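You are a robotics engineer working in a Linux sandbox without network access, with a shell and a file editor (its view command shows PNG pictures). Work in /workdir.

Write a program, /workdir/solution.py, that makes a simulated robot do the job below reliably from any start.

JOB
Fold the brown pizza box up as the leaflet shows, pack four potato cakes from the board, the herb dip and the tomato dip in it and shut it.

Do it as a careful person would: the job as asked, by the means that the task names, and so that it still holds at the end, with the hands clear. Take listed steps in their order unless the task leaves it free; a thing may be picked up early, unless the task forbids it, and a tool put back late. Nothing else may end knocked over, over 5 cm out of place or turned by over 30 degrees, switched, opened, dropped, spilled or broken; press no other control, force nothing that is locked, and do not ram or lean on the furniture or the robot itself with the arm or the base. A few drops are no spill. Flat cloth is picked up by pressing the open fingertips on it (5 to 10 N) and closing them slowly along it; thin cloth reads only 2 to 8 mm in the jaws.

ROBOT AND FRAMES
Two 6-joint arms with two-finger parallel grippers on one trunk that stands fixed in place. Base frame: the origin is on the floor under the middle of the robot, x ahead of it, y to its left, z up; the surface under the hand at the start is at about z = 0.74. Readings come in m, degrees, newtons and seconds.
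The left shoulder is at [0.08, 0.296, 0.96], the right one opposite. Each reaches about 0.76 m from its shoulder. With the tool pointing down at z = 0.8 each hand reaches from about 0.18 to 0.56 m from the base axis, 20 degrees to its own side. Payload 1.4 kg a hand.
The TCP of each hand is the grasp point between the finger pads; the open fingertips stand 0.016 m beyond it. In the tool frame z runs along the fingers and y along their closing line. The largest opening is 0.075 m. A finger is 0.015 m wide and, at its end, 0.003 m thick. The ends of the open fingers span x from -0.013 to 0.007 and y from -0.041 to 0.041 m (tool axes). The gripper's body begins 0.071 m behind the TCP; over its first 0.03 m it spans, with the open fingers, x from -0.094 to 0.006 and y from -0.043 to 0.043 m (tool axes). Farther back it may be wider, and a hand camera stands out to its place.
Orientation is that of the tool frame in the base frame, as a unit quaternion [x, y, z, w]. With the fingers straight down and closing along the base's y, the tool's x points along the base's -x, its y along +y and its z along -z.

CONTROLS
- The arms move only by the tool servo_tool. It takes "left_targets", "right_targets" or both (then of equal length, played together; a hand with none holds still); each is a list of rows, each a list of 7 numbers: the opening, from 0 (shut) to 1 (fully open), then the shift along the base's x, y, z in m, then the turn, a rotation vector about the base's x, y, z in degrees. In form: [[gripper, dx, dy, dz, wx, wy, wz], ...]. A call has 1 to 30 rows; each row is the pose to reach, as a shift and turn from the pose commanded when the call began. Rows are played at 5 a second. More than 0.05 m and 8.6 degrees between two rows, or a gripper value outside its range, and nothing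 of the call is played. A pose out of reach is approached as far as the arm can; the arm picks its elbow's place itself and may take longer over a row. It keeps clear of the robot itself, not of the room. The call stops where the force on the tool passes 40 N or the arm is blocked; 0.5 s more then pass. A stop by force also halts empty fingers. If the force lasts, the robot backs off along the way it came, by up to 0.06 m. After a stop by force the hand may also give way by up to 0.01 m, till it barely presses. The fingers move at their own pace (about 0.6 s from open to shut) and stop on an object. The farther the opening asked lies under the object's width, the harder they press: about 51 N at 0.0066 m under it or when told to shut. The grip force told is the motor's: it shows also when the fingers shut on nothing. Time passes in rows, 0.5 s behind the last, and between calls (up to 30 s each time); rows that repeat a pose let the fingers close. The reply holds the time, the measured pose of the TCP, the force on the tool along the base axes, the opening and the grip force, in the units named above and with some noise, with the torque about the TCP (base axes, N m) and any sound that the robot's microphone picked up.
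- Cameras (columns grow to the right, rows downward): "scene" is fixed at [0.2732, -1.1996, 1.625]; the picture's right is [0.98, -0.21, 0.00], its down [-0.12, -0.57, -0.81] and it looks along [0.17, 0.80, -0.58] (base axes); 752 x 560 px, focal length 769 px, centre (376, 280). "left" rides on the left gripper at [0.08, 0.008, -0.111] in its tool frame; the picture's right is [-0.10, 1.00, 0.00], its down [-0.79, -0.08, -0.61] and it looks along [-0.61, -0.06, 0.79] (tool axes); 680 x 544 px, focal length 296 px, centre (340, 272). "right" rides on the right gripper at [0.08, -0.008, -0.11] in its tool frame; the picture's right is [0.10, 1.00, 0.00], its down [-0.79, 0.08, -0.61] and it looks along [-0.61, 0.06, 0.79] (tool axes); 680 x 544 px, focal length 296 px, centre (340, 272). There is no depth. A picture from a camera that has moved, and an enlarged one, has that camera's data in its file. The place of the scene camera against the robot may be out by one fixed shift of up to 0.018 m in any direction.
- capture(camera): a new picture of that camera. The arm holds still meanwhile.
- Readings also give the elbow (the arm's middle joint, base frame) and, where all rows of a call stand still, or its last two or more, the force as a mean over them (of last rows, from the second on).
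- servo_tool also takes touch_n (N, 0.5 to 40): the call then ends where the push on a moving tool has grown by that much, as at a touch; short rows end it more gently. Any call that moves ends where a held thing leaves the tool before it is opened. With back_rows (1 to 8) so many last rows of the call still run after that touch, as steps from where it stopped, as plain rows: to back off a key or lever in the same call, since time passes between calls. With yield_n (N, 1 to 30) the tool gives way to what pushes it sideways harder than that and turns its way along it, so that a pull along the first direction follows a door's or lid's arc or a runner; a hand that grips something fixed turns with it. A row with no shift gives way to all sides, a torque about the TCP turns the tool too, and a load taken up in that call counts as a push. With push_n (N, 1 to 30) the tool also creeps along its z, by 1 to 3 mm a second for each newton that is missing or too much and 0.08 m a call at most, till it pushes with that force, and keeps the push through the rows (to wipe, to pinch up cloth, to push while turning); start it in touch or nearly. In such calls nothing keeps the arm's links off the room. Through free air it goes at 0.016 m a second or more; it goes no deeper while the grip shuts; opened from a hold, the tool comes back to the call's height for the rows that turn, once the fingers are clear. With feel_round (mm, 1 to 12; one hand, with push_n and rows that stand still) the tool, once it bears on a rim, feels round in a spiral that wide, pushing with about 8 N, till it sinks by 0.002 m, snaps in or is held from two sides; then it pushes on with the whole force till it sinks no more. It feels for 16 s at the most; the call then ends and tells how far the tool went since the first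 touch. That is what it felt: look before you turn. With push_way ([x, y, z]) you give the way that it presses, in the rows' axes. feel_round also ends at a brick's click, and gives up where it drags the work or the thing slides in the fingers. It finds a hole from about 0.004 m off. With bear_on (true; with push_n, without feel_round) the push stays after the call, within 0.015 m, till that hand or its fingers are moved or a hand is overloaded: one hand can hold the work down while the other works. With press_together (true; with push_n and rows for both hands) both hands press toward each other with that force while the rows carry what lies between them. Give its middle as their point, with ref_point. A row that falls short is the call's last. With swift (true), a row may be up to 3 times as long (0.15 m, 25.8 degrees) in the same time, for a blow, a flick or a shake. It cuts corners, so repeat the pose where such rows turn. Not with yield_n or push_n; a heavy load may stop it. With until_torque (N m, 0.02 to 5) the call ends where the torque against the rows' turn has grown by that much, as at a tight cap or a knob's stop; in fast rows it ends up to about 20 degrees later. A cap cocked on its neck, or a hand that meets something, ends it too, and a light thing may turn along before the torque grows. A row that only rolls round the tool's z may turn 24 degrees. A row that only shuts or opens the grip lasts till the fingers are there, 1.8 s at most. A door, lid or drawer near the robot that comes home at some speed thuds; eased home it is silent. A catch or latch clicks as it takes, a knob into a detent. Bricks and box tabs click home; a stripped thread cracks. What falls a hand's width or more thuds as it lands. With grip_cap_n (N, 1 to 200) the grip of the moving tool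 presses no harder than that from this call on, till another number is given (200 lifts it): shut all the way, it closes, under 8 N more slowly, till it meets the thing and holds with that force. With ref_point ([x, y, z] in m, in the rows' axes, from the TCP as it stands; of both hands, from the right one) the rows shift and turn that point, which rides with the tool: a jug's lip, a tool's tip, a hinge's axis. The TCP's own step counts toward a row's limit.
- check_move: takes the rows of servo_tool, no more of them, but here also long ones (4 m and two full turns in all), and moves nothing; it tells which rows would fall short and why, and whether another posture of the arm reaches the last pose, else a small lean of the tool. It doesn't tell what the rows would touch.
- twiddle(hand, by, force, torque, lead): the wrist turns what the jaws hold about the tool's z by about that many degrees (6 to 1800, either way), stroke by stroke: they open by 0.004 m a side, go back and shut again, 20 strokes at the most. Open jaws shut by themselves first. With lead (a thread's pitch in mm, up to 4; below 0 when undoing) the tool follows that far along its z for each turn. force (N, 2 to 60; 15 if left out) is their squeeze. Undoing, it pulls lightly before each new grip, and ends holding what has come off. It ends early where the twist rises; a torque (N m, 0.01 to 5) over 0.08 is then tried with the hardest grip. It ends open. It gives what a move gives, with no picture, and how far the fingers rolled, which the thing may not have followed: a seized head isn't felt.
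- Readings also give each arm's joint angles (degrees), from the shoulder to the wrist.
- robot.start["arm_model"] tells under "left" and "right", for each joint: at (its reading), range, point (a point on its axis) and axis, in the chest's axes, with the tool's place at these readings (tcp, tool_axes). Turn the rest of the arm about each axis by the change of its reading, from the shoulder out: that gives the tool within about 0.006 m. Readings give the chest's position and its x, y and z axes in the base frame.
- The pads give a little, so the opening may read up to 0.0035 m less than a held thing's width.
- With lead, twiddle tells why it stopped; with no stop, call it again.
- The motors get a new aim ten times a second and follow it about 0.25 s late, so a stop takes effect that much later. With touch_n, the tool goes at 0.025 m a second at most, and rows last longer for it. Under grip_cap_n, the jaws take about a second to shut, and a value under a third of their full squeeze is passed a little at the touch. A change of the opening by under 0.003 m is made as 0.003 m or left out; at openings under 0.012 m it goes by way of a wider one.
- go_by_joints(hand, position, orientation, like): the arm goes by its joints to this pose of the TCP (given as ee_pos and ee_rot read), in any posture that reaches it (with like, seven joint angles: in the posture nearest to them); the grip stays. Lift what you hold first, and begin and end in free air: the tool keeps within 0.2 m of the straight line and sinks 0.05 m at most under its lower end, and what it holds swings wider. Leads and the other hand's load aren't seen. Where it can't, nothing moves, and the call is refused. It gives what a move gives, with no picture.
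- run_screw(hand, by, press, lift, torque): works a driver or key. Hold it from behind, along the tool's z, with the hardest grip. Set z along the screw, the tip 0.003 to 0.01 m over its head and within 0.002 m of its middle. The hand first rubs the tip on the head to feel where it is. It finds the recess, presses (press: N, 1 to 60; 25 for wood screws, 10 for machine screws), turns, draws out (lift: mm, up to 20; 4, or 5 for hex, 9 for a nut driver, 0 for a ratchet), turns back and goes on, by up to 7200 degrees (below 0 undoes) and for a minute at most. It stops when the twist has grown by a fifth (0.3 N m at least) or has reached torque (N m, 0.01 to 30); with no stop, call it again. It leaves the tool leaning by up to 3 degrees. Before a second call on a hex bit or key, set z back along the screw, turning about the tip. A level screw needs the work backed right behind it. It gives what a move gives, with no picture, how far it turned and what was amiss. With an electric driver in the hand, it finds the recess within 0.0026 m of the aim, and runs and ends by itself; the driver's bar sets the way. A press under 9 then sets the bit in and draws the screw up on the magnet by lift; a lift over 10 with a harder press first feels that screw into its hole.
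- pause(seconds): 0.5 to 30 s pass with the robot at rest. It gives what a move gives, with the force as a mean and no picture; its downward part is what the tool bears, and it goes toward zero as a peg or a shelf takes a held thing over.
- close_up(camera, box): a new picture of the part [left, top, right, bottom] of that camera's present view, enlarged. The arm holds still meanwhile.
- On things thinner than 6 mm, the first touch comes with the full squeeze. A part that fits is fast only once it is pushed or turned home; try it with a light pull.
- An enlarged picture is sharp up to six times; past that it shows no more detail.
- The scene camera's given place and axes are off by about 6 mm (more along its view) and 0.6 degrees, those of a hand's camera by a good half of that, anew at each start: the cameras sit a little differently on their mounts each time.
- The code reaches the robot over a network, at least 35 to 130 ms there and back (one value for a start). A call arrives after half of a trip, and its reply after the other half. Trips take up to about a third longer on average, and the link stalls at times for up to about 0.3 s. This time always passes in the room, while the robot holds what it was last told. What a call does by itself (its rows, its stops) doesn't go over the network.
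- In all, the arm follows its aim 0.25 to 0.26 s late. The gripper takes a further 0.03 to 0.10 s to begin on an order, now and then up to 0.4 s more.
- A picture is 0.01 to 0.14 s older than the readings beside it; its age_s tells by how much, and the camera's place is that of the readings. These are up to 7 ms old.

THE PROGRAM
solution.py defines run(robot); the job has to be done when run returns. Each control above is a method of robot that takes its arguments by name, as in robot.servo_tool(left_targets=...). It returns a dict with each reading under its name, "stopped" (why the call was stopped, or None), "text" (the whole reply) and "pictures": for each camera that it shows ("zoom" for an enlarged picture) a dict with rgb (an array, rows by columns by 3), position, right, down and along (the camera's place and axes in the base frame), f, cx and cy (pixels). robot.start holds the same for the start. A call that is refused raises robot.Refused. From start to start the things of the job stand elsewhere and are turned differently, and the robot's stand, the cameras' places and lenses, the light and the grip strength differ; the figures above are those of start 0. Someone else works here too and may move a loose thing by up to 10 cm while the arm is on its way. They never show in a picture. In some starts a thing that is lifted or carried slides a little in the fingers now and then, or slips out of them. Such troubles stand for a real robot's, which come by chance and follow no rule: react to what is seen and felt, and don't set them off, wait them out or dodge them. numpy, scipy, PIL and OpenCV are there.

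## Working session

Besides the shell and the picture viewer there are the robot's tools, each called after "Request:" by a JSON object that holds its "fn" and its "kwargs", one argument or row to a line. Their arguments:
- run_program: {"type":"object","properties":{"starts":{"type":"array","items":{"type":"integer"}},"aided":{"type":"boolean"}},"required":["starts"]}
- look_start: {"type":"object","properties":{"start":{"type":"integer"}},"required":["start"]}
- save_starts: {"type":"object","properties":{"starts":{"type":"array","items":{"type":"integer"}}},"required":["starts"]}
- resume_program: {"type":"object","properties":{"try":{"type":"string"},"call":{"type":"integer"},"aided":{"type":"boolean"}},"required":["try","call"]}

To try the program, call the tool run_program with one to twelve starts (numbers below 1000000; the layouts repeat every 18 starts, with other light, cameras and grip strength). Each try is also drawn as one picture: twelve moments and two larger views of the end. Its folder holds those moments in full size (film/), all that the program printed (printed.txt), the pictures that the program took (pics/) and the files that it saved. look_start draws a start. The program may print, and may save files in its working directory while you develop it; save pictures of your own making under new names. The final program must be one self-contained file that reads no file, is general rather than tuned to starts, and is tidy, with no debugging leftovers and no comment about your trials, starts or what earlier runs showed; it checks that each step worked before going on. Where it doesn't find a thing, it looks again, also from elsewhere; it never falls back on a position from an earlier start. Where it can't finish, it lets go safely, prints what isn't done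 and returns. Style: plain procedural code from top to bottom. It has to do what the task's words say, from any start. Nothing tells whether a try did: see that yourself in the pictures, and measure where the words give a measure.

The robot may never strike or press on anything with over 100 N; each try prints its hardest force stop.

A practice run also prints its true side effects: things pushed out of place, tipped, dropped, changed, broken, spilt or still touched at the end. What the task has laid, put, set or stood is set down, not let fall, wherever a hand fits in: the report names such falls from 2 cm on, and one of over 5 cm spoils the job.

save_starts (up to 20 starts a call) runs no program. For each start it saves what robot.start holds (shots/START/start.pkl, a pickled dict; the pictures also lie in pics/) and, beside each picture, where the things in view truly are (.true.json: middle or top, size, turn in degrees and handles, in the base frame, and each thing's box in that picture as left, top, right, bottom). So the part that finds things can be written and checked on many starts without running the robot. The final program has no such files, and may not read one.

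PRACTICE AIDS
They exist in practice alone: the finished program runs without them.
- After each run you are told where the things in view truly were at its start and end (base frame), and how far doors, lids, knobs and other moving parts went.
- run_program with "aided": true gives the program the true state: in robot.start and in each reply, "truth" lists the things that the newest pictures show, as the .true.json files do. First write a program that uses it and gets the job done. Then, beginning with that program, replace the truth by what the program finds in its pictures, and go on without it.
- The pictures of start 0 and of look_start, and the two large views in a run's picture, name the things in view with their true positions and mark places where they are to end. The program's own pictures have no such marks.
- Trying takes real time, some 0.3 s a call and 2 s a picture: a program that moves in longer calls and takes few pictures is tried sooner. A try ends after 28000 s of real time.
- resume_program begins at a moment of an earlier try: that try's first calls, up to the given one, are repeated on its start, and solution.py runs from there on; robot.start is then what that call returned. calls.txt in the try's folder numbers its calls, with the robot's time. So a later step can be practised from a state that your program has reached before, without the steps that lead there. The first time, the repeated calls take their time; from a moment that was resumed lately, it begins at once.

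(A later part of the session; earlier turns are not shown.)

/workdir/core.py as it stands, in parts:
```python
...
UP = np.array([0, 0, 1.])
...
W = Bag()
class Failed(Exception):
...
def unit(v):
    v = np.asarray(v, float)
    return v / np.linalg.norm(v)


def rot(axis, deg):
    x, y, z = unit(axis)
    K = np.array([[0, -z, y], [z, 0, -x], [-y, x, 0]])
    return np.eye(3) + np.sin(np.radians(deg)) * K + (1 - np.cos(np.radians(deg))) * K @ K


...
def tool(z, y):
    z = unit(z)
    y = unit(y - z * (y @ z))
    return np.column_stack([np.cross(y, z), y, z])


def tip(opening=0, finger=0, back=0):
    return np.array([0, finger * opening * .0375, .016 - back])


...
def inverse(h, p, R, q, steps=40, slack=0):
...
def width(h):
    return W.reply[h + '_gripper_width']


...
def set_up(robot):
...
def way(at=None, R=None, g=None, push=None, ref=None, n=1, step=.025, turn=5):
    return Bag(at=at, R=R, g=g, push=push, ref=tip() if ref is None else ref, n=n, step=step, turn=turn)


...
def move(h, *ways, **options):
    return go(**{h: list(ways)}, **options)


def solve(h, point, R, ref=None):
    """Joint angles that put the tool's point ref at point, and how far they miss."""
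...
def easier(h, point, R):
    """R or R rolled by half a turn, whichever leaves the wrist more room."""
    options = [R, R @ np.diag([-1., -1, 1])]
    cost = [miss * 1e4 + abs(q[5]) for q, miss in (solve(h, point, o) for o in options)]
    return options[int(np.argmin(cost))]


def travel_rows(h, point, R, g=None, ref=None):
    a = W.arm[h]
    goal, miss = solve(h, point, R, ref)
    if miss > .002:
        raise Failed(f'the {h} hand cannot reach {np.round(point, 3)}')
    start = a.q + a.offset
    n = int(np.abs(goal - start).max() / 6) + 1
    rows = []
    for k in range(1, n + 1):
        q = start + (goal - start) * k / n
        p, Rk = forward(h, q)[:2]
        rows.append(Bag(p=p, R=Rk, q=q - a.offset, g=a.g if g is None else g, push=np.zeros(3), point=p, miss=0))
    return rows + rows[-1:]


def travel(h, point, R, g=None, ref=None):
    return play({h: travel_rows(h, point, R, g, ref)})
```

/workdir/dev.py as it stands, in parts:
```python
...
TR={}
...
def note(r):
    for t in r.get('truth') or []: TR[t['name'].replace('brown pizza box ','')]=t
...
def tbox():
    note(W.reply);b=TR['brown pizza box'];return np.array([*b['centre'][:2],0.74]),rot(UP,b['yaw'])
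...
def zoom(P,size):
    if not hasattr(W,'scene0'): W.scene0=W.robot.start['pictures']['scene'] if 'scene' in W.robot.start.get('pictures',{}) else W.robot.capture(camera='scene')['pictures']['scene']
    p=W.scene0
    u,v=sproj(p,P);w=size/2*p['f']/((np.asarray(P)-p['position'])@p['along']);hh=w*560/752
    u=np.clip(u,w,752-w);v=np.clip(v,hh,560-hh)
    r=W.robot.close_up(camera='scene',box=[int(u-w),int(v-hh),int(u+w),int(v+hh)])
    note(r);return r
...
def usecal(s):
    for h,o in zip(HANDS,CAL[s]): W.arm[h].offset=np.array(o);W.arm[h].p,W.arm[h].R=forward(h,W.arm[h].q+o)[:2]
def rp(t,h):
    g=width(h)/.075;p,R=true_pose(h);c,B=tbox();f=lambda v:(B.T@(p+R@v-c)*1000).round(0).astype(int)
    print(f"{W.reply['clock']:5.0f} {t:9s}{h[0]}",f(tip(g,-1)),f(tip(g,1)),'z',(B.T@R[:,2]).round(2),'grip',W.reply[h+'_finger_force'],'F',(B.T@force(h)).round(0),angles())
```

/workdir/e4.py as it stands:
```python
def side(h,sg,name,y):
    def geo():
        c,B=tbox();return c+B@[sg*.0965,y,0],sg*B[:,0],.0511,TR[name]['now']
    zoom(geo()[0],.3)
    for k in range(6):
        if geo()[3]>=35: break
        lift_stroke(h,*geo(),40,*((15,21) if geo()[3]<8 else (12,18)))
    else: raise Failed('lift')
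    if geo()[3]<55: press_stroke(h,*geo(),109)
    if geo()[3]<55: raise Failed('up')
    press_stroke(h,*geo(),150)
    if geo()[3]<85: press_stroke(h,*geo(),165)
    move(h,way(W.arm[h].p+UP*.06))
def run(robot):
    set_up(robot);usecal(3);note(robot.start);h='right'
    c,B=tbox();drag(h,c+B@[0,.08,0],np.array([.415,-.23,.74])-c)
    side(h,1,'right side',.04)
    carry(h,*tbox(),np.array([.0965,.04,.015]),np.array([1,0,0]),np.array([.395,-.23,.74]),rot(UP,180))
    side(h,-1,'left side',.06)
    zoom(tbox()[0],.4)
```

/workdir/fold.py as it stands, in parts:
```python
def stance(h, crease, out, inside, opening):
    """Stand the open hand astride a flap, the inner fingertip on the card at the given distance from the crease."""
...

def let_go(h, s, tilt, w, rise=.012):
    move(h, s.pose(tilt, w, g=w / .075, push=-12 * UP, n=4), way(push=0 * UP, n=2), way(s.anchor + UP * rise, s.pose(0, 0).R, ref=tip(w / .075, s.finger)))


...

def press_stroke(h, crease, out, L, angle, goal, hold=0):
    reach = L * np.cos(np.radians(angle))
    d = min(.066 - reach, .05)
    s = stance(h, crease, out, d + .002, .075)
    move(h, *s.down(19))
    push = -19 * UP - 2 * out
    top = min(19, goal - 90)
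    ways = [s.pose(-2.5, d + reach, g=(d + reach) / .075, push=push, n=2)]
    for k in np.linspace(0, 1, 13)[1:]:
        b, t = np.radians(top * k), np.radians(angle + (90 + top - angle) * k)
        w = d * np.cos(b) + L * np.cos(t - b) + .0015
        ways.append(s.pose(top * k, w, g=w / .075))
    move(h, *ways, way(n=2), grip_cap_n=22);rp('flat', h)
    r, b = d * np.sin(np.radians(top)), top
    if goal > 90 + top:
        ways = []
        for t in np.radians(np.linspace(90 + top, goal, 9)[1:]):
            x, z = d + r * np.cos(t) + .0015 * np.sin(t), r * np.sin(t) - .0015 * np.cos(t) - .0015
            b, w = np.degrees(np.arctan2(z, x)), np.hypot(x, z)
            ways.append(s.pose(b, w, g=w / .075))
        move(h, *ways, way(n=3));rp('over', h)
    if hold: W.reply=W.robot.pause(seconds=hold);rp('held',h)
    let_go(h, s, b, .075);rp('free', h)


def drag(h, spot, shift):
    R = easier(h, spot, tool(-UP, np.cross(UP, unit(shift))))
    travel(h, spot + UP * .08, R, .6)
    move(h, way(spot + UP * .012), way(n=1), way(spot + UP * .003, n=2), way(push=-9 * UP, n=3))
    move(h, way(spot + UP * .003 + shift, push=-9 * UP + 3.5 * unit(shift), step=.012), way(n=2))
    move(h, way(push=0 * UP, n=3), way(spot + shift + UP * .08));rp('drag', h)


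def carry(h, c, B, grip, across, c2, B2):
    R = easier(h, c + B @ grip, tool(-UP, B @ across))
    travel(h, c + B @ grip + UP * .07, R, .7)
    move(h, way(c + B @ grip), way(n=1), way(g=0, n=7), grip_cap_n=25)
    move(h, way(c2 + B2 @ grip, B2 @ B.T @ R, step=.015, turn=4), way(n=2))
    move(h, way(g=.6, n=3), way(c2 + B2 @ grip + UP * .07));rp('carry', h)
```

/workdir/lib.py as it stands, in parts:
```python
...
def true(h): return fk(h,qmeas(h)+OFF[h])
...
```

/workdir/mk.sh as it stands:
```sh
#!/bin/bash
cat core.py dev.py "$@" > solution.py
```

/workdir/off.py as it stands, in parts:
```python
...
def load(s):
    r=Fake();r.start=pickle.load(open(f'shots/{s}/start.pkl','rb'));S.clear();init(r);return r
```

View /workdir/start0/pics/000_scene.png

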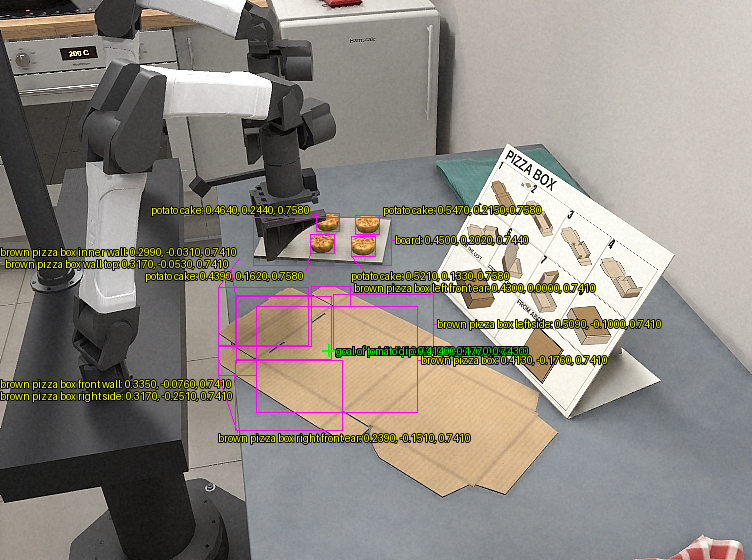

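```bash
cd /workdir; cat runs/022_start3/printed.txt | cut -c1-170; head -c 600 runs/022_start3/calls.txt; wc -l runs/022_start3/calls.txt; ls runs/022_start3; python3 - <<'E'
import json,glob,numpy as np
for s in range(18):
    t=json.load(open(glob.glob(f'shots/{s}/pics/*scene*.true.json')[0]))
    if isinstance(t,dict): t=t.get('things',t)
    o={}
    for x in t:
        if x['name'] in('board','brown pizza box'): o[x['name']]=(np.round(x['centre'][:2],2).tolist(),round(x['yaw']%360))
    print(s,o)
E
```

```text
   10 drag     r [-13 107  81] [21 78 80] z [-0.02 -0.   -1.  ] grip 0.0 F [-1. -0. -2.] [424, -218, 741] 171 t0 
   17 close    r [96 44  0] [143  45  -2] z [-0.05  0.03 -1.  ] grip 8.8 F [ 7. -1. 20.] [423, -217, 741] 171 t0 
   19 rot      r [96 44  1] [140  45  18] z [ 0.36  0.02 -0.93] grip 13.0 F [ 6.  1. 20.] [424, -217, 741] 171 t0 rs=24
   21 rot      r [96 44  3] [131  44  33] z [ 0.66  0.02 -0.76] grip 10.5 F [ 4.  2. 16.] [424, -217, 741] 171 t0 rs=44
   25 free     r [97 43 15] [172  44  17] z [ 0.03  0.   -1.  ] grip 0.0 F [-3. -1. -2.] [424, -217, 741] 171 t0 rs=15
   30 close    r [97 43  0] [144  42  -2] z [-0.05  0.03 -1.  ] grip 8.1 F [ 4.  2. 16.] [424, -216, 741] 172 t0 rs=12
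   33 rot      r [95 43  1] [139  42  17] z [ 0.35  0.01 -0.94] grip 7.9 F [ 6.  1. 17.] [424, -216, 741] 172 t0 rs=36
   35 rot      r [95 43  2] [130  42  32] z [ 0.65  0.01 -0.76] grip 13.3 F [ 3.  1. 15.] [424, -216, 741] 172 t0 rs=56
   38 free     r [98 42 15] [173  41  17] z [ 0.03  0.   -1.  ] grip 0.0 F [-2. -2. -3.] [424, -216, 741] 172 t0 rs=24
   44 close    r [94 43  0] [140  44  -2] z [-0.05  0.02 -1.  ] grip 9.7 F [ 8. -1. 19.] [423, -215, 741] 172 t0 rs=21
   46 rot      r [94 44  1] [135  43  17] z [ 0.35  0.02 -0.94] grip 12.2 F [ 5.  1. 16.] [423, -215, 741] 172 t0 rs=45
   49 rot      r [94 43  2] [127  43  30] z [ 0.65  0.01 -0.76] grip 7.6 F [ 3.  1. 16.] [423, -215, 741] 172 t0 rs=66
   52 free     r [97 43 15] [172  43  17] z [ 0.03  0.01 -1.  ] grip 0.0 F [-3.  0. -2.] [423, -215, 741] 172 t0 rs=30
   58 close    r [94 43  0] [136  43  -2] z [-0.05  0.02 -1.  ] grip 11.7 F [ 7. -0. 20.] [422, -214, 741] 172 t0 rs=30
   61 rot      r [93 43  1] [131  42  15] z [ 0.35  0.01 -0.94] grip 12.4 F [ 5.  0. 17.] [422, -214, 741] 172 t0 rs=55
   64 rot      r [93 43  3] [123  43  28] z [ 0.65  0.01 -0.76] grip 10.3 F [ 2. -0. 15.] [422, -214, 741] 172 t0 rs=76
   67 free     r [98 44 15] [172  44  17] z [ 0.03  0.01 -1.  ] grip 0.1 F [-3. -1. -2.] [422, -214, 741] 172 t0 rs=37
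   75 flat     r [80 41  1] [105  41  11] z [ 0.37  0.01 -0.93] grip 0.1 F [ 9.  1. 18.] [422, -214, 741] 172 t0 rs=93
   77 free     r [78 42 14] [153  43  16] z [ 0.03  0.   -1.  ] grip 0.1 F [-3.  1. -1.] [423, -214, 741] 172 t0 rs=45
Traceback (most recent call last):
  File "solution.py", line 346, in run
    side(h,1,'right side',.04)
    ~~~~^^^^^^^^^^^^^^^^^^^^^^
  File "solution.py", line 339, in side
    if geo()[3]<55: raise Failed('up')
                    ^^^^^^^^^^^^^^^^^^
<run_path>.Failed: up
1 0.1 s check_move
2 3.2 s servo_tool
3 3.3 s check_move
4 5.7 s servo_tool
5 5.7 s check_move
6 7.7 s servo_tool
7 7.7 s check_move
8 9.7 s servo_tool
9 9.8 s close_up
10 9.8 s check_move
11 11.8 s servo_tool
12 11.8 s check_move
13 14.6 s servo_tool
14 14.6 s check_move
15 16.6 s servo_tool
16 16.6 s check_move
17 19.0 s servo_tool
18 19.2 s check_move
19 21.3 s servo_tool
20 21.4 s check_move
21 24.9 s servo_tool
22 25.0 s check_move
23 25.7 s servo_tool
24 25.8 s check_move
25 28.1 s servo_tool
26 28.2 s check_move
27 30.2 s servo_tool
28 30.3 s check_move
29 32.6 s servo_tool
30 32.7 s ch65 runs/022_start3/calls.txt
calls.txt
film
film.png
pics
printed.txt
solution.py
0 {'brown pizza box': ([0.41, -0.18], 218), 'board': ([0.45, 0.2], 71)}
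1 {'brown pizza box': ([0.5, -0.2], 211), 'board': ([0.55, 0.16], 260)}
2 {'brown pizza box': ([0.47, -0.2], 180), 'board': ([0.49, 0.2], 181)}
3 {'brown pizza box': ([0.46, -0.19], 170), 'board': ([0.52, 0.21], 314)}
4 {'brown pizza box': ([0.51, -0.24], 158), 'board': ([0.48, 0.11], 88)}
5 {'brown pizza box': ([0.46, -0.12], 173)}
6 {'brown pizza box': ([0.48, -0.19], 165)}
7 {'brown pizza box': ([0.5, -0.13], 165), 'board': ([0.52, 0.25], 68)}
8 {'brown pizza box': ([0.49, -0.15], 199), 'board': ([0.52, 0.19], 266)}
9 {'brown pizza box': ([0.49, -0.26], 173)}
10 {'brown pizza box': ([0.49, -0.24], 161), 'board': ([0.41, 0.11], 135)}
11 {'brown pizza box': ([0.52, -0.25], 150), 'board': ([0.54, 0.08], 76)}
12 {'brown pizza box': ([0.48, -0.22], 167), 'board': ([0.45, 0.13], 101)}
13 {'brown pizza box': ([0.51, -0.17], 177)}
14 {'brown pizza box': ([0.47, -0.3], 172), 'board': ([0.49, 0.11], 184)}
15 {'brown pizza box': ([0.44, -0.23], 154), 'board': ([0.4, 0.16], 119)}
16 {'brown pizza box': ([0.39, -0.29], 171), 'board': ([0.35, 0.07], 260)}
17 {'brown pizza box': ([0.53, -0.14], 169)}
```

```bash
cd /workdir; python3 - <<'E'
s=open('fold.py').read()
a=s.index('def press_stroke'); b=s.index('def drag')
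s=s[:a]+'''def press_stroke(h, crease, out, L, angle, goal, cap=13):
    reach = L * np.cos(np.radians(angle))
    d = min(.066 - reach, .046)
    s = stance(h, crease, out, d + .005, .075)
    move(h, *s.down(20));rp('down', h)
    push = -20 * UP - 2 * out
    top = 18
    ways = [s.pose(-2.5, d + reach, g=(d + reach) / .075, push=push, n=2)]
    for k in np.linspace(0, 1, 13)[1:]:
        b, t = np.radians(top * min(1, 2 * k)), np.radians(angle + (90 + top - angle) * k)
        w = d * np.cos(b) + L * np.cos(t - b) + .0015
        ways.append(s.pose(np.degrees(b), w, g=w / .075))
    move(h, *ways, way(n=2), grip_cap_n=cap);rp('flat', h)
    r, b = d * np.sin(np.radians(top)), top
    ways = []
    for t in np.radians(np.linspace(90 + top, goal, 9)[1:]):
        x, z = d + r * np.cos(t) + .0015 * np.sin(t), r * np.sin(t) - .0015 * np.cos(t) - .0015
        b, w = np.degrees(np.arctan2(z, x)), np.hypot(x, z)
        ways.append(s.pose(b, w, g=w / .075))
    move(h, *ways[:4], way(n=2), grip_cap_n=cap + 4);rp('over', h)
    move(h, *ways[4:], way(n=3));rp('over', h)
    let_go(h, s, b, .075);rp('free', h)


'''+s[b:]
open('fold.py','w').write(s)
s=open('e4.py').read()
s=s.replace("press_stroke(h,*geo(),109)","press_stroke(h,*geo(),135)").replace("geo(),150)","geo(),160)").replace("    if geo()[3]<85: press_stroke(h,*geo(),165)\n","")
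open('e4.py','w').write(s)
E
./mk.sh fold.py e4.py
```

```text
(no output)
```

Request:
{"fn": "run_program", "kwargs": {
  "starts": [3],
  "aided": true
}}

```text
start 3: the program crashed; ended at 82 s after 69 calls; force stops 0; side effects: none; picture: runs/023_start3/film.png
truly, at the start (base frame, m): brown pizza box middle [0.457, -0.194, 0.741], turned 170.0 degrees; potato cake middle [0.482, 0.121, 0.758], turned -156.0 degrees; brown pizza box inside top [0.457, -0.195, 0.743], turned 170.0 degrees; potato cake middle [0.421, 0.182, 0.758], turned 134.0 degrees; potato cake middle [0.485, 0.241, 0.758], turned -86.0 degrees; potato cake middle [0.546, 0.181, 0.758], turned -16.0 degrees; herb dip middle [0.55, 0.305, 0.761], turned -46.0 degrees; tomato dip middle [0.609, 0.243, 0.761], turned -46.0 degrees; brown pizza box right front ear middle [0.359, -0.047, 0.741], turned to -0.0 degrees (shut 90.0, open 0.0); brown pizza box right side middle [0.337, -0.173, 0.741], turned to 0.0 degrees (shut 90.0, open 0.0); brown pizza box front wall middle [0.479, -0.068, 0.741], turned to -0.0 degrees (shut 90.0, open 0.0); brown pizza box wall top middle [0.484, -0.04, 0.741], turned to -0.0 degrees (shut 90.0, open 0.0); board middle [0.516, 0.213, 0.744], turned -46.0 degrees; brown pizza box inner wall middle [0.489, -0.012, 0.741], turned to 0.0 degrees (shut 90.0, open 0.0); brown pizza box right back ear middle [0.315, -0.298, 0.741], turned to 0.0 degrees (shut 90.0, open 0.0); brown pizza box back wall middle [0.436, -0.319, 0.741], turned to -0.0 degrees (shut 90.0, open 0.0)
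truly, at the end (base frame, m): brown pizza box middle [0.428, -0.217, 0.741], turned 172.0 degrees; potato cake middle [0.482, 0.121, 0.758], turned -156.0 degrees; brown pizza box inside top [0.427, -0.219, 0.743], turned 172.0 degrees; potato cake middle [0.421, 0.182, 0.758], turned 134.0 degrees; potato cake middle [0.485, 0.241, 0.758], turned -86.0 degrees; potato cake middle [0.546, 0.181, 0.758], turned -16.0 degrees; herb dip middle [0.55, 0.305, 0.761], turned -46.0 degrees; tomato dip middle [0.609, 0.243, 0.761], turned -46.0 degrees; brown pizza box right side middle [0.314, -0.2, 0.76], turned to 45.1 degrees (shut 90.0, open 0.0); brown pizza box right back ear middle [0.296, -0.326, 0.76], turned to 0.2 degrees (shut 90.0, open 0.0); brown pizza box back wall middle [0.409, -0.343, 0.742], turned to 0.0 degrees (shut 90.0, open 0.0); brown pizza box right front ear middle [0.333, -0.074, 0.76], turned to 0.2 degrees (shut 90.0, open 0.0); brown pizza box right lid wing middle [0.28, -0.451, 0.742], turned to 0.0 degrees (shut 90.0, open 0.0); brown pizza box front wall middle [0.446, -0.091, 0.742], turned to 0.4 degrees (shut 90.0, open 0.0); brown pizza box wall top middle [0.45, -0.062, 0.742], turned to -0.0 degrees (shut 90.0, open 0.0); brown pizza box lid middle [0.392, -0.463, 0.742], turned to -0.0 degrees (shut 90.0, open 0.0)
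truly, parts that move: brown pizza box right front ear turns from 90 (shut) to 0 (open) degrees: -0 at the start, -0 to 0.2 on the way, 0.2 at the end; brown pizza box right side turns from 90 (shut) to 0 (open) degrees: 0 at the start, 0 to 83.1 on the way, 45.1 at the end; brown pizza box front wall turns from 90 (shut) to 0 (open) degrees: -0 at the start, -0 to 0.4 on the way, 0.4 at the end; brown pizza box wall top turns from 90 (shut) to 0 (open) degrees: -0 at the start, -0 to -0 on the way, -0 at the end; brown pizza box inner wall turns from 90 (shut) to 0 (open) degrees: 0 at the start, 0 to 0 on the way, 0 at the end; brown pizza box right back ear turns from 90 (shut) to 0 (open) degrees: 0 at the start, 0 to 0.2 on the way, 0.2 at the end; brown pizza box back wall turns from 90 (shut) to 0 (open) degrees: -0 at the start, -0 to 0.2 on the way, 0 at the end; brown pizza box left back ear turns from 90 (shut) to 0 (open) degrees: 0 at the start, 0 to 0.1 on the way, 0.1 at the end
  0] [142  45  -2] z [-0.04  0.03 -1.  ] grip 8.8 F [ 6.  2. 18.] [420, -217, 741] 172 t0 rs=15
   33 rot      r [94 45  1] [137  45  18] z [ 0.36  0.02 -0.93] grip 14.7 F [ 6.  2. 17.] [420, -217, 741] 172 t0 rs=39
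   36 rot      r [94 45  2] [128  45  32] z [ 0.66  0.02 -0.76] grip 10.1 F [ 4.  2. 15.] [420, -217, 741] 172 t0 rs=59
   39 free     r [97 43 15] [172  43  17] z [ 0.03  0.   -1.  ] grip 0.0 F [-1. -2. -3.] [420, -217, 741] 172 t0 rs=26
   45 close    r [94 43  0] [141  42  -2] z [-0.04  0.02 -1.  ] grip 14.6 F [ 7.  1. 18.] [419, -217, 741] 172 t0 rs=20
   47 rot      r [93 43  1] [136  43  17] z [ 0.35  0.01 -0.94] grip 9.6 F [ 5.  1. 15.] [419, -216, 741] 172 t0 rs=44
   50 rot      r [94 43  2] [127  43  31] z [ 0.65  0.01 -0.76] grip 10.8 F [ 3.  0. 16.] [419, -216, 741] 172 t0 rs=64
   53 free     r [97 43 15] [172  43  18] z [ 0.03  0.01 -1.  ] grip 0.0 F [-4.  0. -2.] [419, -216, 741] 172 t0 rs=30
   59 close    r [94 43  0] [136  42  -2] z [-0.05  0.02 -1.  ] grip 11.8 F [ 7. -1. 21.] [418, -216, 741] 172 t0 rs=29
   61 rot      r [93 42  1] [132  42  15] z [ 0.35  0.01 -0.94] grip 12.4 F [ 5.  1. 17.] [418, -216, 741] 172 t0 rs=54
   64 rot      r [93 42  3] [123  42  28] z [ 0.65  0.01 -0.76] grip 10.2 F [ 4.  1. 15.] [418, -216, 741] 172 t0 rs=76
   68 free     r [94 41 15] [169  41  16] z [ 0.02  0.   -1.  ] grip 0.1 F [-3. -1. -2.] [418, -216, 741] 172 t0 rs=37
   71 down     r [74 44 -1] [149  44  -2] z [-0.02  0.01 -1.  ] grip 0.0 F [ 2. -1. 24.] [418, -216, 741] 172 t0 rs=37
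   75 flat     r [86 42  1] [124  42  17] z [ 0.39  0.01 -0.92] grip 5.8 F [ 7. -0. 20.] [424, -216, 741] 172 t0 rs=66
   78 over     r [91 42  1] [111  42   7] z [ 0.32 -0.01 -0.95] grip 1.5 F [ 1.  0. 18.] [425, -216, 741] 172 t0 rs=83
   80 over     r [91 42  1] [111  42   7] z [ 0.3  -0.02 -0.95] grip 0.0 F [ 0. -1. 17.] [425, -216, 741] 172 t0 rs=83
   82 free     r [84 42 14] [159  42  17] z [ 0.03  0.   -1.  ] grip 0.0 F [-3.  0. -0.] [428, -217, 741] 172 t0 rs=45
Traceback (most recent call last):
  File "solution.py", line 344, in run
    side(h,1,'right side',.04)
    ~~~~^^^^^^^^^^^^^^^^^^^^^^
  File "solution.py", line 338, in side
    if geo()[3]<55: raise Failed('up')
                    ^^^^^^^^^^^^^^^^^^
<run_path>.Failed: up
```

```bash
cd /workdir; cat > offc.py <<'E'
import pickle,numpy as np
exec(open('core.py').read())
np.set_printoptions(precision=3,suppress=True,linewidth=200)
def load(s):
    st=pickle.load(open(f'shots/{s}/start.pkl','rb'))
    set_up(Bag(start=st)); return st
E
cat > t1.py <<'E'
from offc import *
load(3)
a=W.arm['right'];print(a.limits.T);print(a.points);print(a.tcp)
def tmax(h,P,out,phi):
    best=-9
    for roll in(1,-1):
        R0=tool(-UP,roll*out);R0=rot(out,phi)@R0
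        q,m=solve(h,P,R0,tip(.6,-roll))
        if m>.001: continue
        t=0
        while t<75:
            R=rot(np.cross(out,UP),t+5)@R0
            q,m=inverse(h,P-R@tip(.6,-roll),R,q)
            if m>.001: break
            t+=5
        best=max(best,t)
    return best
for h in('right','left'):
  for x in(.30,.34):
    for y in(-.3,-.2,-.12,-.05):
        if h=='left' and y<-.15: continue
        print(h,x,y,' | '.join(f'{yaw}: '+' '.join(str(tmax(h,np.array([x,y,.743]),rot(UP,yaw)[:,0],phi)) for phi in(-25,0,25)) for yaw in(150,165,180,195,215)))
E
python3 t1.py
```

```text
[[-148.  -88.    2.  -88.    2. -118.]
 [ 173.  118.  175.   88.  178.  118.]]
[[ 0.06  -0.3    0.919]
 [ 0.076 -0.289  0.96 ]
 [ 0.154 -0.236  1.207]
 [ 0.362 -0.094  1.216]
 [ 0.396 -0.071  1.142]
 [ 0.363 -0.093  1.107]]
[ 0.319 -0.092  0.976]
right 0.3 -0.3 150: 65 60 50 | 165: 60 55 50 | 180: 55 55 55 | 195: 50 55 60 | 215: 45 55 70
right 0.3 -0.2 150: 70 55 45 | 165: 65 55 45 | 180: 60 50 45 | 195: 55 50 50 | 215: 45 50 55
right 0.3 -0.12 150: 75 60 35 | 165: 65 50 35 | 180: 60 45 35 | 195: 55 45 35 | 215: 45 45 45
right 0.3 -0.05 150: 75 55 25 | 165: 65 45 20 | 180: 55 40 20 | 195: 50 40 25 | 215: 40 35 30
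right 0.34 -0.3 150: 60 50 40 | 165: 55 50 40 | 180: 45 45 45 | 195: 40 50 55 | 215: 40 50 65
right 0.34 -0.2 150: 60 50 35 | 165: 60 45 35 | 180: 50 45 40 | 195: 45 45 40 | 215: 40 45 50
right 0.34 -0.12 150: 65 50 25 | 165: 55 45 25 | 180: 55 45 30 | 195: 45 40 35 | 215: 35 40 40
right 0.34 -0.05 150: 70 50 5 | 165: 60 40 10 | 180: 50 35 15 | 195: 45 35 20 | 215: 35 30 30
left 0.3 -0.12 150: -9 20 30 | 165: -9 10 30 | 180: -9 10 45 | 195: -9 10 65 | 215: -9 40 75
left 0.3 -0.05 150: 10 25 35 | 165: 0 25 40 | 180: -9 30 50 | 195: -9 35 65 | 215: -9 60 75
left 0.34 -0.12 150: -9 15 25 | 165: -9 5 25 | 180: -9 0 35 | 195: -9 -9 50 | 215: -9 -9 75
left 0.34 -0.05 150: 5 20 30 | 165: -9 20 40 | 180: -9 20 45 | 195: -9 25 60 | 215: -9 45 75
```

```bash
cd /workdir; python3 - <<'E'
s=open('fold.py').read()
a=s.index('def let_go'); b=s.index('def press_stroke')
s=s[:a]+'''def let_go(h, s, tilt, w, press=12, rise=.012):
    move(h, s.pose(tilt, w, g=w / .075, push=-press * UP, n=4), way(push=0 * UP, n=2), way(s.anchor + UP * rise, s.pose(0, 0).R, ref=tip(w / .075, s.finger)))


def lift_stroke(h, crease, out, L, angle, tilt, cap, press):
    reach, rise = L * np.cos(np.radians(angle)), L * np.sin(np.radians(angle))
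    opening = min(.075, reach + .024)
    s = stance(h, crease, out, .006, opening)
    move(h, *s.down(press))
    move(h, s.pose(-2.5, .005 + reach, g=0, push=-press * UP - 3 * out, n=3), way(n=5), grip_cap_n=cap);rp('close', h)
    w = width(h)
    if w < reach - .008:
        move(h, s.pose(-2.5, .004, n=4))
        w, tilt = width(h), 27
    ways = [s.pose(b, w, push=-np.interp(b + angle, (15, 45), (press, 7)) * UP - np.interp(b + angle, (15, 35), (3, 0)) * out) for b in np.arange(0, tilt + 1, 3)]
    move(h, *ways, way(n=1));rp('rot', h)
    let_go(h, s, tilt, .075, 6);rp('free', h)


'''+s[b:]
open('fold.py','w').write(s)
open('e4.py','w').write('''def side(h,sg,name,y,tilt):
    def geo():
        c,B=tbox();return c+B@[sg*.0965,y,0],sg*B[:,0],.0511,TR[name]['now']
    zoom(geo()[0],.3)
    for k in range(7):
        if geo()[3]>=55: break
        lift_stroke(h,*geo(),tilt,*((15,21) if geo()[3]<8 else (14,17)))
    else: raise Failed('lift')
    press_stroke(h,*geo(),160)
    move(h,way(W.arm[h].p+UP*.06))
def run(robot):
    set_up(robot);usecal(3);note(robot.start);h='right'
    c,B=tbox();drag(h,c+B@[0,.08,0],np.array([.415,-.23,.74])-c)
    side(h,1,'right side',.04,45)
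    carry(h,*tbox(),np.array([.0965,.04,.015]),np.array([1,0,0]),np.array([.395,-.23,.74]),rot(UP,180))
    side(h,-1,'left side',.06,57)
    zoom(tbox()[0],.4)
''')
E
./mk.sh fold.py e4.py
```

```text
(no output)
```

Request:
{"fn": "run_program", "kwargs": {
  "starts": [3],
  "aided": true
}}

```text
start 3: the program crashed; ended at 170 s after 125 calls; force stops 0; side effects: none; picture: runs/024_start3/film.png
truly, at the start (base frame, m): brown pizza box middle [0.457, -0.194, 0.741], turned 170.0 degrees; potato cake middle [0.482, 0.121, 0.758], turned -156.0 degrees; brown pizza box inside top [0.457, -0.195, 0.743], turned 170.0 degrees; potato cake middle [0.421, 0.182, 0.758], turned 134.0 degrees; potato cake middle [0.485, 0.241, 0.758], turned -86.0 degrees; potato cake middle [0.546, 0.181, 0.758], turned -16.0 degrees; herb dip middle [0.55, 0.305, 0.761], turned -46.0 degrees; tomato dip middle [0.609, 0.243, 0.761], turned -46.0 degrees; brown pizza box right front ear middle [0.359, -0.047, 0.741], turned to -0.0 degrees (shut 90.0, open 0.0); brown pizza box right side middle [0.337, -0.173, 0.741], turned to 0.0 degrees (shut 90.0, open 0.0); brown pizza box front wall middle [0.479, -0.068, 0.741], turned to -0.0 degrees (shut 90.0, open 0.0); brown pizza box wall top middle [0.484, -0.04, 0.741], turned to -0.0 degrees (shut 90.0, open 0.0); board middle [0.516, 0.213, 0.744], turned -46.0 degrees; brown pizza box inner wall middle [0.489, -0.012, 0.741], turned to 0.0 degrees (shut 90.0, open 0.0); brown pizza box right back ear middle [0.315, -0.298, 0.741], turned to 0.0 degrees (shut 90.0, open 0.0); brown pizza box back wall middle [0.436, -0.319, 0.741], turned to -0.0 degrees (shut 90.0, open 0.0)
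truly, at the end (base frame, m): brown pizza box middle [0.362, -0.239, 0.741], turned -179.0 degrees; potato cake middle [0.482, 0.121, 0.758], turned -156.0 degrees; brown pizza box inside top [0.362, -0.241, 0.743], turned -179.0 degrees; potato cake middle [0.421, 0.182, 0.758], turned 134.0 degrees; potato cake middle [0.485, 0.241, 0.758], turned -86.0 degrees; potato cake middle [0.546, 0.181, 0.758], turned -16.0 degrees; herb dip middle [0.55, 0.305, 0.761], turned -46.0 degrees; tomato dip middle [0.609, 0.243, 0.761], turned -46.0 degrees; brown pizza box left side middle [0.483, -0.237, 0.746], turned to 10.3 degrees (shut 90.0, open 0.0); brown pizza box left back ear middle [0.485, -0.364, 0.746], turned to 0.1 degrees (shut 90.0, open 0.0); brown pizza box back wall middle [0.363, -0.366, 0.742], turned to 0.0 degrees (shut 90.0, open 0.0); brown pizza box left front ear middle [0.481, -0.11, 0.746], turned to 0.2 degrees (shut 90.0, open 0.0); brown pizza box left lid wing middle [0.477, -0.49, 0.742], turned to 0.2 degrees (shut 90.0, open 0.0); brown pizza box front wall middle [0.36, -0.112, 0.742], turned to 0.2 degrees (shut 90.0, open 0.0); brown pizza box lid middle [0.365, -0.488, 0.742], turned to -0.0 degrees (shut 90.0, open 0.0); brown pizza box right side middle [0.251, -0.241, 0.763], turned to 58.1 degrees (shut 90.0, open 0.0)
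truly, parts that move: brown pizza box right front ear turns from 90 (shut) to 0 (open) degrees: -0 at the start, -0 to 0.3 on the way, 0.2 at the end; brown pizza box right side turns from 90 (shut) to 0 (open) degrees: 0 at the start, 0 to 108.4 on the way, 58.1 at the end; brown pizza box front wall turns from 90 (shut) to 0 (open) degrees: -0 at the start, -0 to 0.5 on the way, 0.2 at the end; brown pizza box wall top turns from 90 (shut) to 0 (open) degrees: -0 at the start, -0.1 to -0 on the way, -0.1 at the end; brown pizza box inner wall turns from 90 (shut) to 0 (open) degrees: 0 at the start, 0 to 0 on the way, 0 at the end; brown pizza box right back ear turns from 90 (shut) to 0 (open) degrees: 0 at the start, 0 to 0.1 on the way, 0.1 at the end; brown pizza box back wall turns from 90 (shut) to 0 (open) degrees: -0 at the start, -0.2 to 0.2 on the way, 0 at the end; brown pizza box left back ear turns from 90 (shut) to 0 (open) degrees: 0 at the start, 0 to 0.1 on the way, 0.1 at the end
8
  126 free     r [-185   58   19] [-110   58   16] z [-0.05 -0.   -1.  ] grip 0.1 F [ 6. -0.  1.] [394, -236, 742] 179 t0 ls=10
  132 close    r [-146   58   -4] [-86  58  -1] z [ 0.04 -0.01 -1.  ] grip 14.1 F [-8.  0. 16.] [396, -236, 741] 179 t0 ls=10 rs=58
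  136 rot      r [-96  59   2] [-96  59   2] z [-0.78  0.   -0.62] grip 25.1 F [-1. -0.  4.] [384, -237, 741] 180 t0 ls=10 rs=58
  141 free     r [-185   62   19] [-111   60   15] z [-0.05 -0.   -1.  ] grip 0.0 F [ 5. -0.  2.] [384, -237, 741] 180 t0 ls=10
  146 close    r [-145   58   -4] [-84  59  -1] z [ 0.05 -0.01 -1.  ] grip 15.1 F [-7.  1. 15.] [386, -237, 741] 180 t0 ls=10 rs=58
  151 rot      r [-98  59   2] [-98  59   2] z [-0.78 -0.01 -0.62] grip 32.3 F [-2.  1.  4.] [373, -238, 741] 180 t0 ls=11 rs=58
  155 free     r [-188   57   18] [-114   58   15] z [-0.05 -0.   -1.  ] grip 0.1 F [5. 0. 1.] [373, -238, 741] 180 t0 ls=11
  161 close    r [-146   59   -3] [-85  59  -1] z [ 0.04 -0.01 -1.  ] grip 13.9 F [-6. -1. 16.] [375, -238, 741] 180 t0 ls=11 rs=58
  166 rot      r [-97  60   3] [-97  60   3] z [-0.78  0.   -0.63] grip 35.3 F [-2.  1.  4.] [361, -239, 741] 181 t0 ls=10 rs=58
  170 free     r [-186   61   19] [-111   60   15] z [-0.05 -0.   -1.  ] grip 0.2 F [5. 1. 1.] [362, -239, 741] 181 t0 ls=10 rs=58
Traceback (most recent call last):
  File "solution.py", line 346, in run
    side(h,-1,'left side',.06,57)
    ~~~~^^^^^^^^^^^^^^^^^^^^^^^^^
  File "solution.py", line 337, in side
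    lift_stroke(h,*geo(),tilt,*((15,21) if geo()[3]<8 else (14,17)))
    ~~~~~~~~~~~^^^^^^^^^^^^^^^^^^^^^^^^^^^^^^^^^^^^^^^^^^^^^^^^^^^^^
  File "solution.py", line 281, in lift_stroke
    s = stance(h, crease, out, .006, opening)
  File "solution.py", line 267, in stance
    travel(h, anchor + UP * .085, R0, opening / .075, ref)
    ~~~~~~^^^^^^^^^^^^^^^^^^^^^^^^^^^^^^^^^^^^^^^^^^^^^^^^
  File "solution.py", line 226, in travel
    return play({h: travel_rows(h, point, R, g, ref)})
  File "solution.py", line 166, in play
    raise Failed('a move is out of reach: ' + verdict)
<run_path>.Failed: a move is out of reach: right hand would fall short: row 28, 29 (row 28: joint 6 at its end (1 is at the shoulder); short by 0.004 m and 146.0 degrees; another posture of the arm reaches the last pose)
```

```bash
cd /workdir; grep -v '^ *File\|^    [a-z~]' runs/024_start3/printed.txt | cut -c1-150 | head -32
```

```text
   10 drag     r [-14 105  81] [20 76 80] z [-0.02 -0.   -1.  ] grip 0.0 F [-1. -0. -2.] [422, -220, 741] 171 t0 
   17 close    r [96 44  0] [144  45  -2] z [-0.05  0.02 -1.  ] grip 13.2 F [ 6. -1. 21.] [421, -219, 741] 171 t0 
   21 rot      r [99 44  8] [127  44  37] z [ 0.72  0.01 -0.69] grip 10.2 F [3. 1. 8.] [424, -219, 741] 171 t0 rs=48
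   25 free     r [99 43 15] [174  43  17] z [ 0.03  0.01 -1.  ] grip 0.2 F [-3. -0. -1.] [423, -219, 741] 171 t0 rs=21
   31 close    r [96 43  0] [142  42  -2] z [-0.05  0.02 -1.  ] grip 14.9 F [ 7.  0. 15.] [423, -219, 741] 171 t0 rs=16
   36 rot      r [97 43 10] [123  42  37] z [ 0.72  0.01 -0.69] grip 6.4 F [3. 2. 8.] [423, -219, 741] 171 t0 rs=69
   40 free     r [100  43  14] [175  43  17] z [ 0.03  0.01 -1.  ] grip 0.1 F [-2. -0. -2.] [424, -219, 741] 171 t0 rs=32
   46 close    r [93 44  0] [135  44  -2] z [-0.05  0.02 -1.  ] grip 15.2 F [ 7.  1. 18.] [422, -218, 741] 171 t0 rs=32
   50 rot      r [91 44 15] [107  44  30] z [ 0.7   0.01 -0.72] grip 10.1 F [ 1.  1. 10.] [424, -218, 741] 171 t0 rs=98
   54 free     r [97 43 15] [172  43  17] z [ 0.03  0.   -1.  ] grip 0.0 F [-4. -2. -2.] [422, -218, 741] 171 t0 rs=46
   60 close    r [93 42  0] [120  42  -2] z [-0.07  0.02 -1.  ] grip 0.9 F [ 5.  2. 16.] [421, -217, 741] 171 t0 rs=54
   64 rot      r [94 42  2] [97 42  3] z [ 0.4   0.01 -0.92] grip 16.6 F [ 7.  1. 10.] [440, -218, 741] 170 t0 ls=1 rs=108
   67 free     r [96 43 14] [171  42  17] z [ 0.03  0.01 -1.  ] grip 0.0 F [-3. -1. -2.] [420, -216, 742] 172 t0 rs=56
   71 down     r [64 44 -2] [139  44  -3] z [-0.01  0.01 -1.  ] grip 0.0 F [ 2. -2. 24.] [420, -216, 741] 172 t0 ls=1 rs=56
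   75 flat     r [60 42  0] [95 42 12] z [ 0.33  0.01 -0.94] grip 0.1 F [ 8.  1. 19.] [420, -216, 741] 172 t0 ls=1 rs=101
   77 over     r [60 41  1] [91 41  9] z [ 0.28 -0.01 -0.96] grip 5.1 F [-0. -1. 18.] [420, -216, 741] 172 t0 ls=1 rs=107
   79 over     r [66 41  1] [93 41  6] z [ 0.18 -0.01 -0.98] grip 6.3 F [ 1.  0. 15.] [421, -216, 741] 172 t0 ls=1 rs=100
   81 free     r [61 42 14] [136  43  15] z [ 0.01  0.   -1.  ] grip 0.0 F [-3. -1. -1.] [423, -217, 741] 171 t0 ls=1 rs=59
   93 carry    r [80 41 90] [125  42  88] z [-0.03  0.01 -1.  ] grip 0.0 F [-0.  0. -3.] [407, -234, 742] 179 t0 rs=59
  102 close    r [-144   59   -5] [-84  60  -2] z [ 0.05 -0.01 -1.  ] grip 11.2 F [-6. -1. 19.] [409, -234, 741] 179 t0 ls=1 rs=59
  107 rot      r [-91  59   3] [-91  59   3] z [-0.78 -0.   -0.62] grip 22.4 F [-1.  1.  6.] [402, -235, 741] 179 t0 ls=9 rs=59
  112 free     r [-180   58   19] [-105   58   15] z [-0.05 -0.   -1.  ] grip 0.0 F [ 6. -1.  2.] [403, -235, 741] 179 t0 ls=9
  117 close    r [-146   57   -3] [-86  58  -1] z [ 0.04 -0.01 -1.  ] grip 13.6 F [-7. -1. 16.] [405, -235, 741] 179 t0 ls=10 rs=59
  122 rot      r [-97  58   2] [-97  58   2] z [-0.79 -0.01 -0.62] grip 30.0 F [-2.  0.  6.] [393, -236, 741] 179 t0 ls=10 rs=58
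  126 free     r [-185   58   19] [-110   58   16] z [-0.05 -0.   -1.  ] grip 0.1 F [ 6. -0.  1.] [394, -236, 742] 179 t0 ls=10
  132 close    r [-146   58   -4] [-86  58  -1] z [ 0.04 -0.01 -1.  ] grip 14.1 F [-8.  0. 16.] [396, -236, 741] 179 t0 ls=10 rs=58
  136 rot      r [-96  59   2] [-96  59   2] z [-0.78  0.   -0.62] grip 25.1 F [-1. -0.  4.] [384, -237, 741] 180 t0 ls=10 rs=58
  141 free     r [-185   62   19] [-111   60   15] z [-0.05 -0.   -1.  ] grip 0.0 F [ 5. -0.  2.] [384, -237, 741] 180 t0 ls=10
  146 close    r [-145   58   -4] [-84  59  -1] z [ 0.05 -0.01 -1.  ] grip 15.1 F [-7.  1. 15.] [386, -237, 741] 180 t0 ls=10 rs=58
  151 rot      r [-98  59   2] [-98  59   2] z [-0.78 -0.01 -0.62] grip 32.3 F [-2.  1.  4.] [373, -238, 741] 180 t0 ls=11 rs=58
  155 free     r [-188   57   18] [-114   58   15] z [-0.05 -0.   -1.  ] grip 0.1 F [5. 0. 1.] [373, -238, 741] 180 t0 ls=11
  161 close    r [-146   59   -3] [-85  59  -1] z [ 0.04 -0.01 -1.  ] grip 13.9 F [-6. -1. 16.] [375, -238, 741] 180 t0 ls=11 rs=58
```

```bash
cd /workdir; cat > t1.py <<'E'
from offc import *
load(3)
def tmax(h,P,out,phi,roll,r=.026):
    R0=tool(-UP,roll*out);R0=R0@rot([0,1,0],-phi)   # phi>0: body leans to the camera side
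    q,m=solve(h,P,R0,tip(back=-r))
    if m>.001: return -9,0
    t=0
    while t<76:
        R=rot(np.cross(out,UP),t+2)@R0
        q1,m=inverse(h,P-R@tip(back=-r),R,q)
        if m>.0005: break
        t+=2;q=q1
    return t,q
R=tool(-UP,np.array([1.,0,0]))@rot([0,1,0],-20);print('z',R[:,2],'x',R[:,0])
for x in(.26,.30):
  for y in(-.5,-.42,-.3,-.22,-.15):
    print(x,y,' | '.join(f'{yaw}: '+' / '.join(' '.join(str(tmax('right',np.array([x,y,.7415]),rot(UP,yaw)[:,0],phi,roll)[0]) for phi in(0,12,25)) for roll in(1,-1)) for yaw in(165,180,195)))
print(tmax('right',np.array([.26,-.3,.7415]),rot(UP,180)[:,0],0,1))
for x in(.44,.48,.52):
  for y in(-.45,-.3,-.2):
    print(x,y,' / '.join(' '.join(str(tmax('right',np.array([x,y,.7415]),np.array([1.,0,0]),phi,roll)[0]) for phi in(0,12,25)) for roll in(1,-1)))
E
python3 t1.py
```

```text
z [ 0.    -0.342 -0.94 ] x [ 0.     0.94  -0.342]
0.26 -0.5 165: 46 -9 -9 / 42 46 50 | 180: -9 -9 -9 / 46 52 58 | 195: -9 -9 -9 / 54 60 68
0.26 -0.42 165: 52 48 -9 / 50 50 52 | 180: 54 -9 -9 / 52 54 58 | 195: -9 -9 -9 / 56 60 64
0.26 -0.3 165: 56 56 58 / 58 54 -9 | 180: 56 54 54 / 56 54 54 | 195: 58 54 -9 / 56 56 58
0.26 -0.22 165: 56 60 62 / 60 -9 -9 | 180: 54 56 56 / 56 52 -9 | 195: 52 52 52 / 54 52 50
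0.26 -0.15 165: 54 60 66 / -9 -9 -9 | 180: 50 54 58 / 54 -9 -9 | 195: 48 50 52 / 50 46 -9
0.3 -0.5 165: 40 36 -9 / 38 40 44 | 180: -9 -9 -9 / 40 46 52 | 195: -9 -9 -9 / 46 54 60
0.3 -0.42 165: 44 42 40 / 44 44 46 | 180: 48 44 -9 / 44 48 50 | 195: -9 -9 -9 / 48 54 58
0.3 -0.3 165: 48 50 50 / 50 48 44 | 180: 48 48 46 / 48 48 46 | 195: 50 48 44 / 48 50 50
0.3 -0.22 165: 48 52 56 / 52 -9 -9 | 180: 46 48 50 / 48 46 -9 | 195: 46 46 46 / 46 46 44
0.3 -0.15 165: 48 54 60 / -9 -9 -9 | 180: 44 48 52 / 48 -9 -9 | 195: 42 44 44 / 44 40 36
(56, array([  6.725,  63.802,  84.535,  87.467,  84.428, -86.223]))
0.44 -0.45 70 62 58 / 60 68 -9
0.44 -0.3 56 56 60 / 56 56 60
0.44 -0.2 58 62 18 / 64 58 56
0.48 -0.45 72 66 62 / 64 70 2
0.48 -0.3 62 60 62 / 62 60 62
0.48 -0.2 62 66 72 / 68 62 60
0.52 -0.45 74 70 66 / 68 72 10
0.52 -0.3 66 64 66 / 66 64 66
0.52 -0.2 66 68 74 / 70 66 64
```

```bash
cd /workdir; python3 - <<'E'
s=open('core.py').read()
s=s.replace('''def travel_rows(''','''def room(h, point, R, ref=None):
    """Degrees left to the nearest joint limit at this pose; negative where it is out of reach."""
    q, miss = solve(h, point, R, ref)
    limits = W.arm[h].limits
    return -miss * 500 if miss > .0005 else min((q - limits[:, 0]).min(), (limits[:, 1] - q).min())


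def travel_rows(''')
open('core.py','w').write(s)
open('fold.py','w').write('''

def hand_turn(out, roll, slant, tilt):
    """The hand astride a crease: closing across it, slanted along it, tilted about it with the fingers pointing out."""
    return rot(np.cross(out, UP), tilt) @ tool(-UP, roll * out) @ rot([0, 1, 0], -slant)


def reach_over(h, point, R, opening, ref, height=.085):
    a = W.arm[h]
    if np.linalg.norm(a.p - point) > .1 or a.R[:, 1] @ R[:, 1] < .8:
        if a.p[2] < point[2] + height:
            move(h, way(np.r_[a.p[:2], point[2] + height]))
        travel(h, point + UP * height, R, opening / .075, ref)


def lift_stroke(h, crease, out, L, angle, tilt, roll, slant):
    reach = L * np.cos(np.radians(angle))
    opening, w = min(.075, reach + .022), reach - .001

    def pose(tilt, w, inside=-.003, **k):
        return way(crease - out * inside + UP * .003, hand_turn(out, roll, slant, tilt), ref=tip(w / .075, -roll), **k)

    start = pose(-2.5, opening, .007)
    reach_over(h, start.at, start.R, opening, start.ref)
    press = 20 if angle < 8 else 16
    move(h, way(start.at + UP * .01, start.R, opening / .075, ref=start.ref), way(n=2), pose(-2.5, opening, .007, n=2), way(push=-7 * UP, ref=start.ref, n=2),
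         pose(-2.5, w, g=w / .075, n=5), way(push=-press * UP - 3 * out, ref=tip(w / .075, -roll), n=3), way(g=0, ref=tip(w / .075, -roll), n=4), grip_cap_n=15);rp('close', h)
    w = width(h)
    move(h, *[pose(b, w, push=-np.interp(b + angle, (15, 45), (press, 8)) * UP - np.interp(b + angle, (15, 35), (3, 0)) * out) for b in np.arange(0, tilt + 1, 3)], way(n=1));rp('rot', h)
    move(h, pose(tilt, .075, g=1, push=-5 * UP, n=4), way(push=0 * UP, n=2), way(crease + UP * .018, start.R, ref=tip(1, -roll)));rp('free', h)


def bend(h, c, B, hinge, out, L, angle, goal, roll, slant, first, mid, end):
    r = L - .025

    def pose(c, B, angle, tilt, w=.003, **k):
        o, t = B @ out, np.radians(angle)
        point = c + B @ hinge + (r * np.cos(t) - .0015 * np.sin(t)) * o + (r * np.sin(t) + .0015 * np.cos(t)) * UP
        return way(point, hand_turn(o, roll, slant, tilt), ref=tip(w / .075, -roll), **k)

    gap = lambda angle: (L - r) * np.cos(np.radians(angle - first)) + .003
    start, opening = pose(c, B, angle, first, gap(angle)), gap(angle) + .028
    reach_over(h, start.at, start.R, opening, start.ref, .06)
    move(h, way(start.at + UP * .03, start.R, opening / .075, ref=start.ref), start, way(n=2), way(g=gap(angle) / .075, n=3), grip_cap_n=30);rp('fork', h)
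    move(h, *[pose(c, B, a, first, gap(a), g=gap(a) / .075) for a in np.linspace(angle, 90 + first, 6)[1:-1]], pose(c, B, 90 + first, first, g=0, push=-2 * UP), way(n=3));rp('pinch', h)
    move(h, pose(*mid, 90, 0, step=.015), *[pose(*mid, a, a - 90) for a in np.linspace(90, goal, 14)[1:]], way(n=2));rp('bent', h)
    move(h, *[pose(*mid, a, a - 90) for a in np.linspace(goal, 86, 12)[1:]], pose(*end, 86, -4, step=.015, push=0 * UP), way(n=2));rp('back', h)
    move(h, way(g=.4, n=3), way(pose(*end, 86, -4).at + UP * .06));rp('free', h)


def drag(h, spot, shift):
    R = easier(h, spot, tool(-UP, np.cross(UP, unit(shift))))
    travel(h, spot + UP * .08, R, .6)
    move(h, way(spot + UP * .012), way(n=1), way(spot + UP * .003, n=2), way(push=-9 * UP, n=3))
    move(h, way(spot + UP * .003 + shift, push=-9 * UP + 3.5 * unit(shift), step=.012), way(n=2))
    move(h, way(push=0 * UP, n=3), way(spot + shift + UP * .08));rp('drag', h)
''')
open('e4.py','w').write('''def side(h,sg,name,y,tilt,goal,roll,slant,first,mid,end):
    def geo():
        c,B=tbox();return c+B@[sg*.0965,y,0],sg*B[:,0],.0511,TR[name]['now']
    zoom(geo()[0],.3)
    for k in range(4):
        if geo()[3]>=(38 if first<-5 else 43): break
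        lift_stroke(h,*geo(),tilt,roll,0)
    else: raise Failed('lift')
    bend(h,*tbox(),np.array([sg*.0965,y,.0015]),np.array([sg,0,0]),.0511,geo()[3],goal,roll,slant,first,mid,end)
def P(x,y,yaw): return np.array([x,y,.74]),rot(UP,yaw)
def run(robot):
    set_up(robot);usecal(3);note(robot.start);h='right'
    c,B=tbox();drag(h,c+B@[0,.08,0],np.array([.41,-.23,.74])-c)
    side(h,1,'right side',-.03,42,148,1,15,-10,P(.355,-.22,165),P(.395,-.23,180))
    side(h,-1,'left side',.04,57,152,-1,0,0,P(.40,-.23,180),P(.40,-.20,180))
    zoom(tbox()[0],.4)
''')
E
./mk.sh fold.py e4.py
```

```text
(no output)
```

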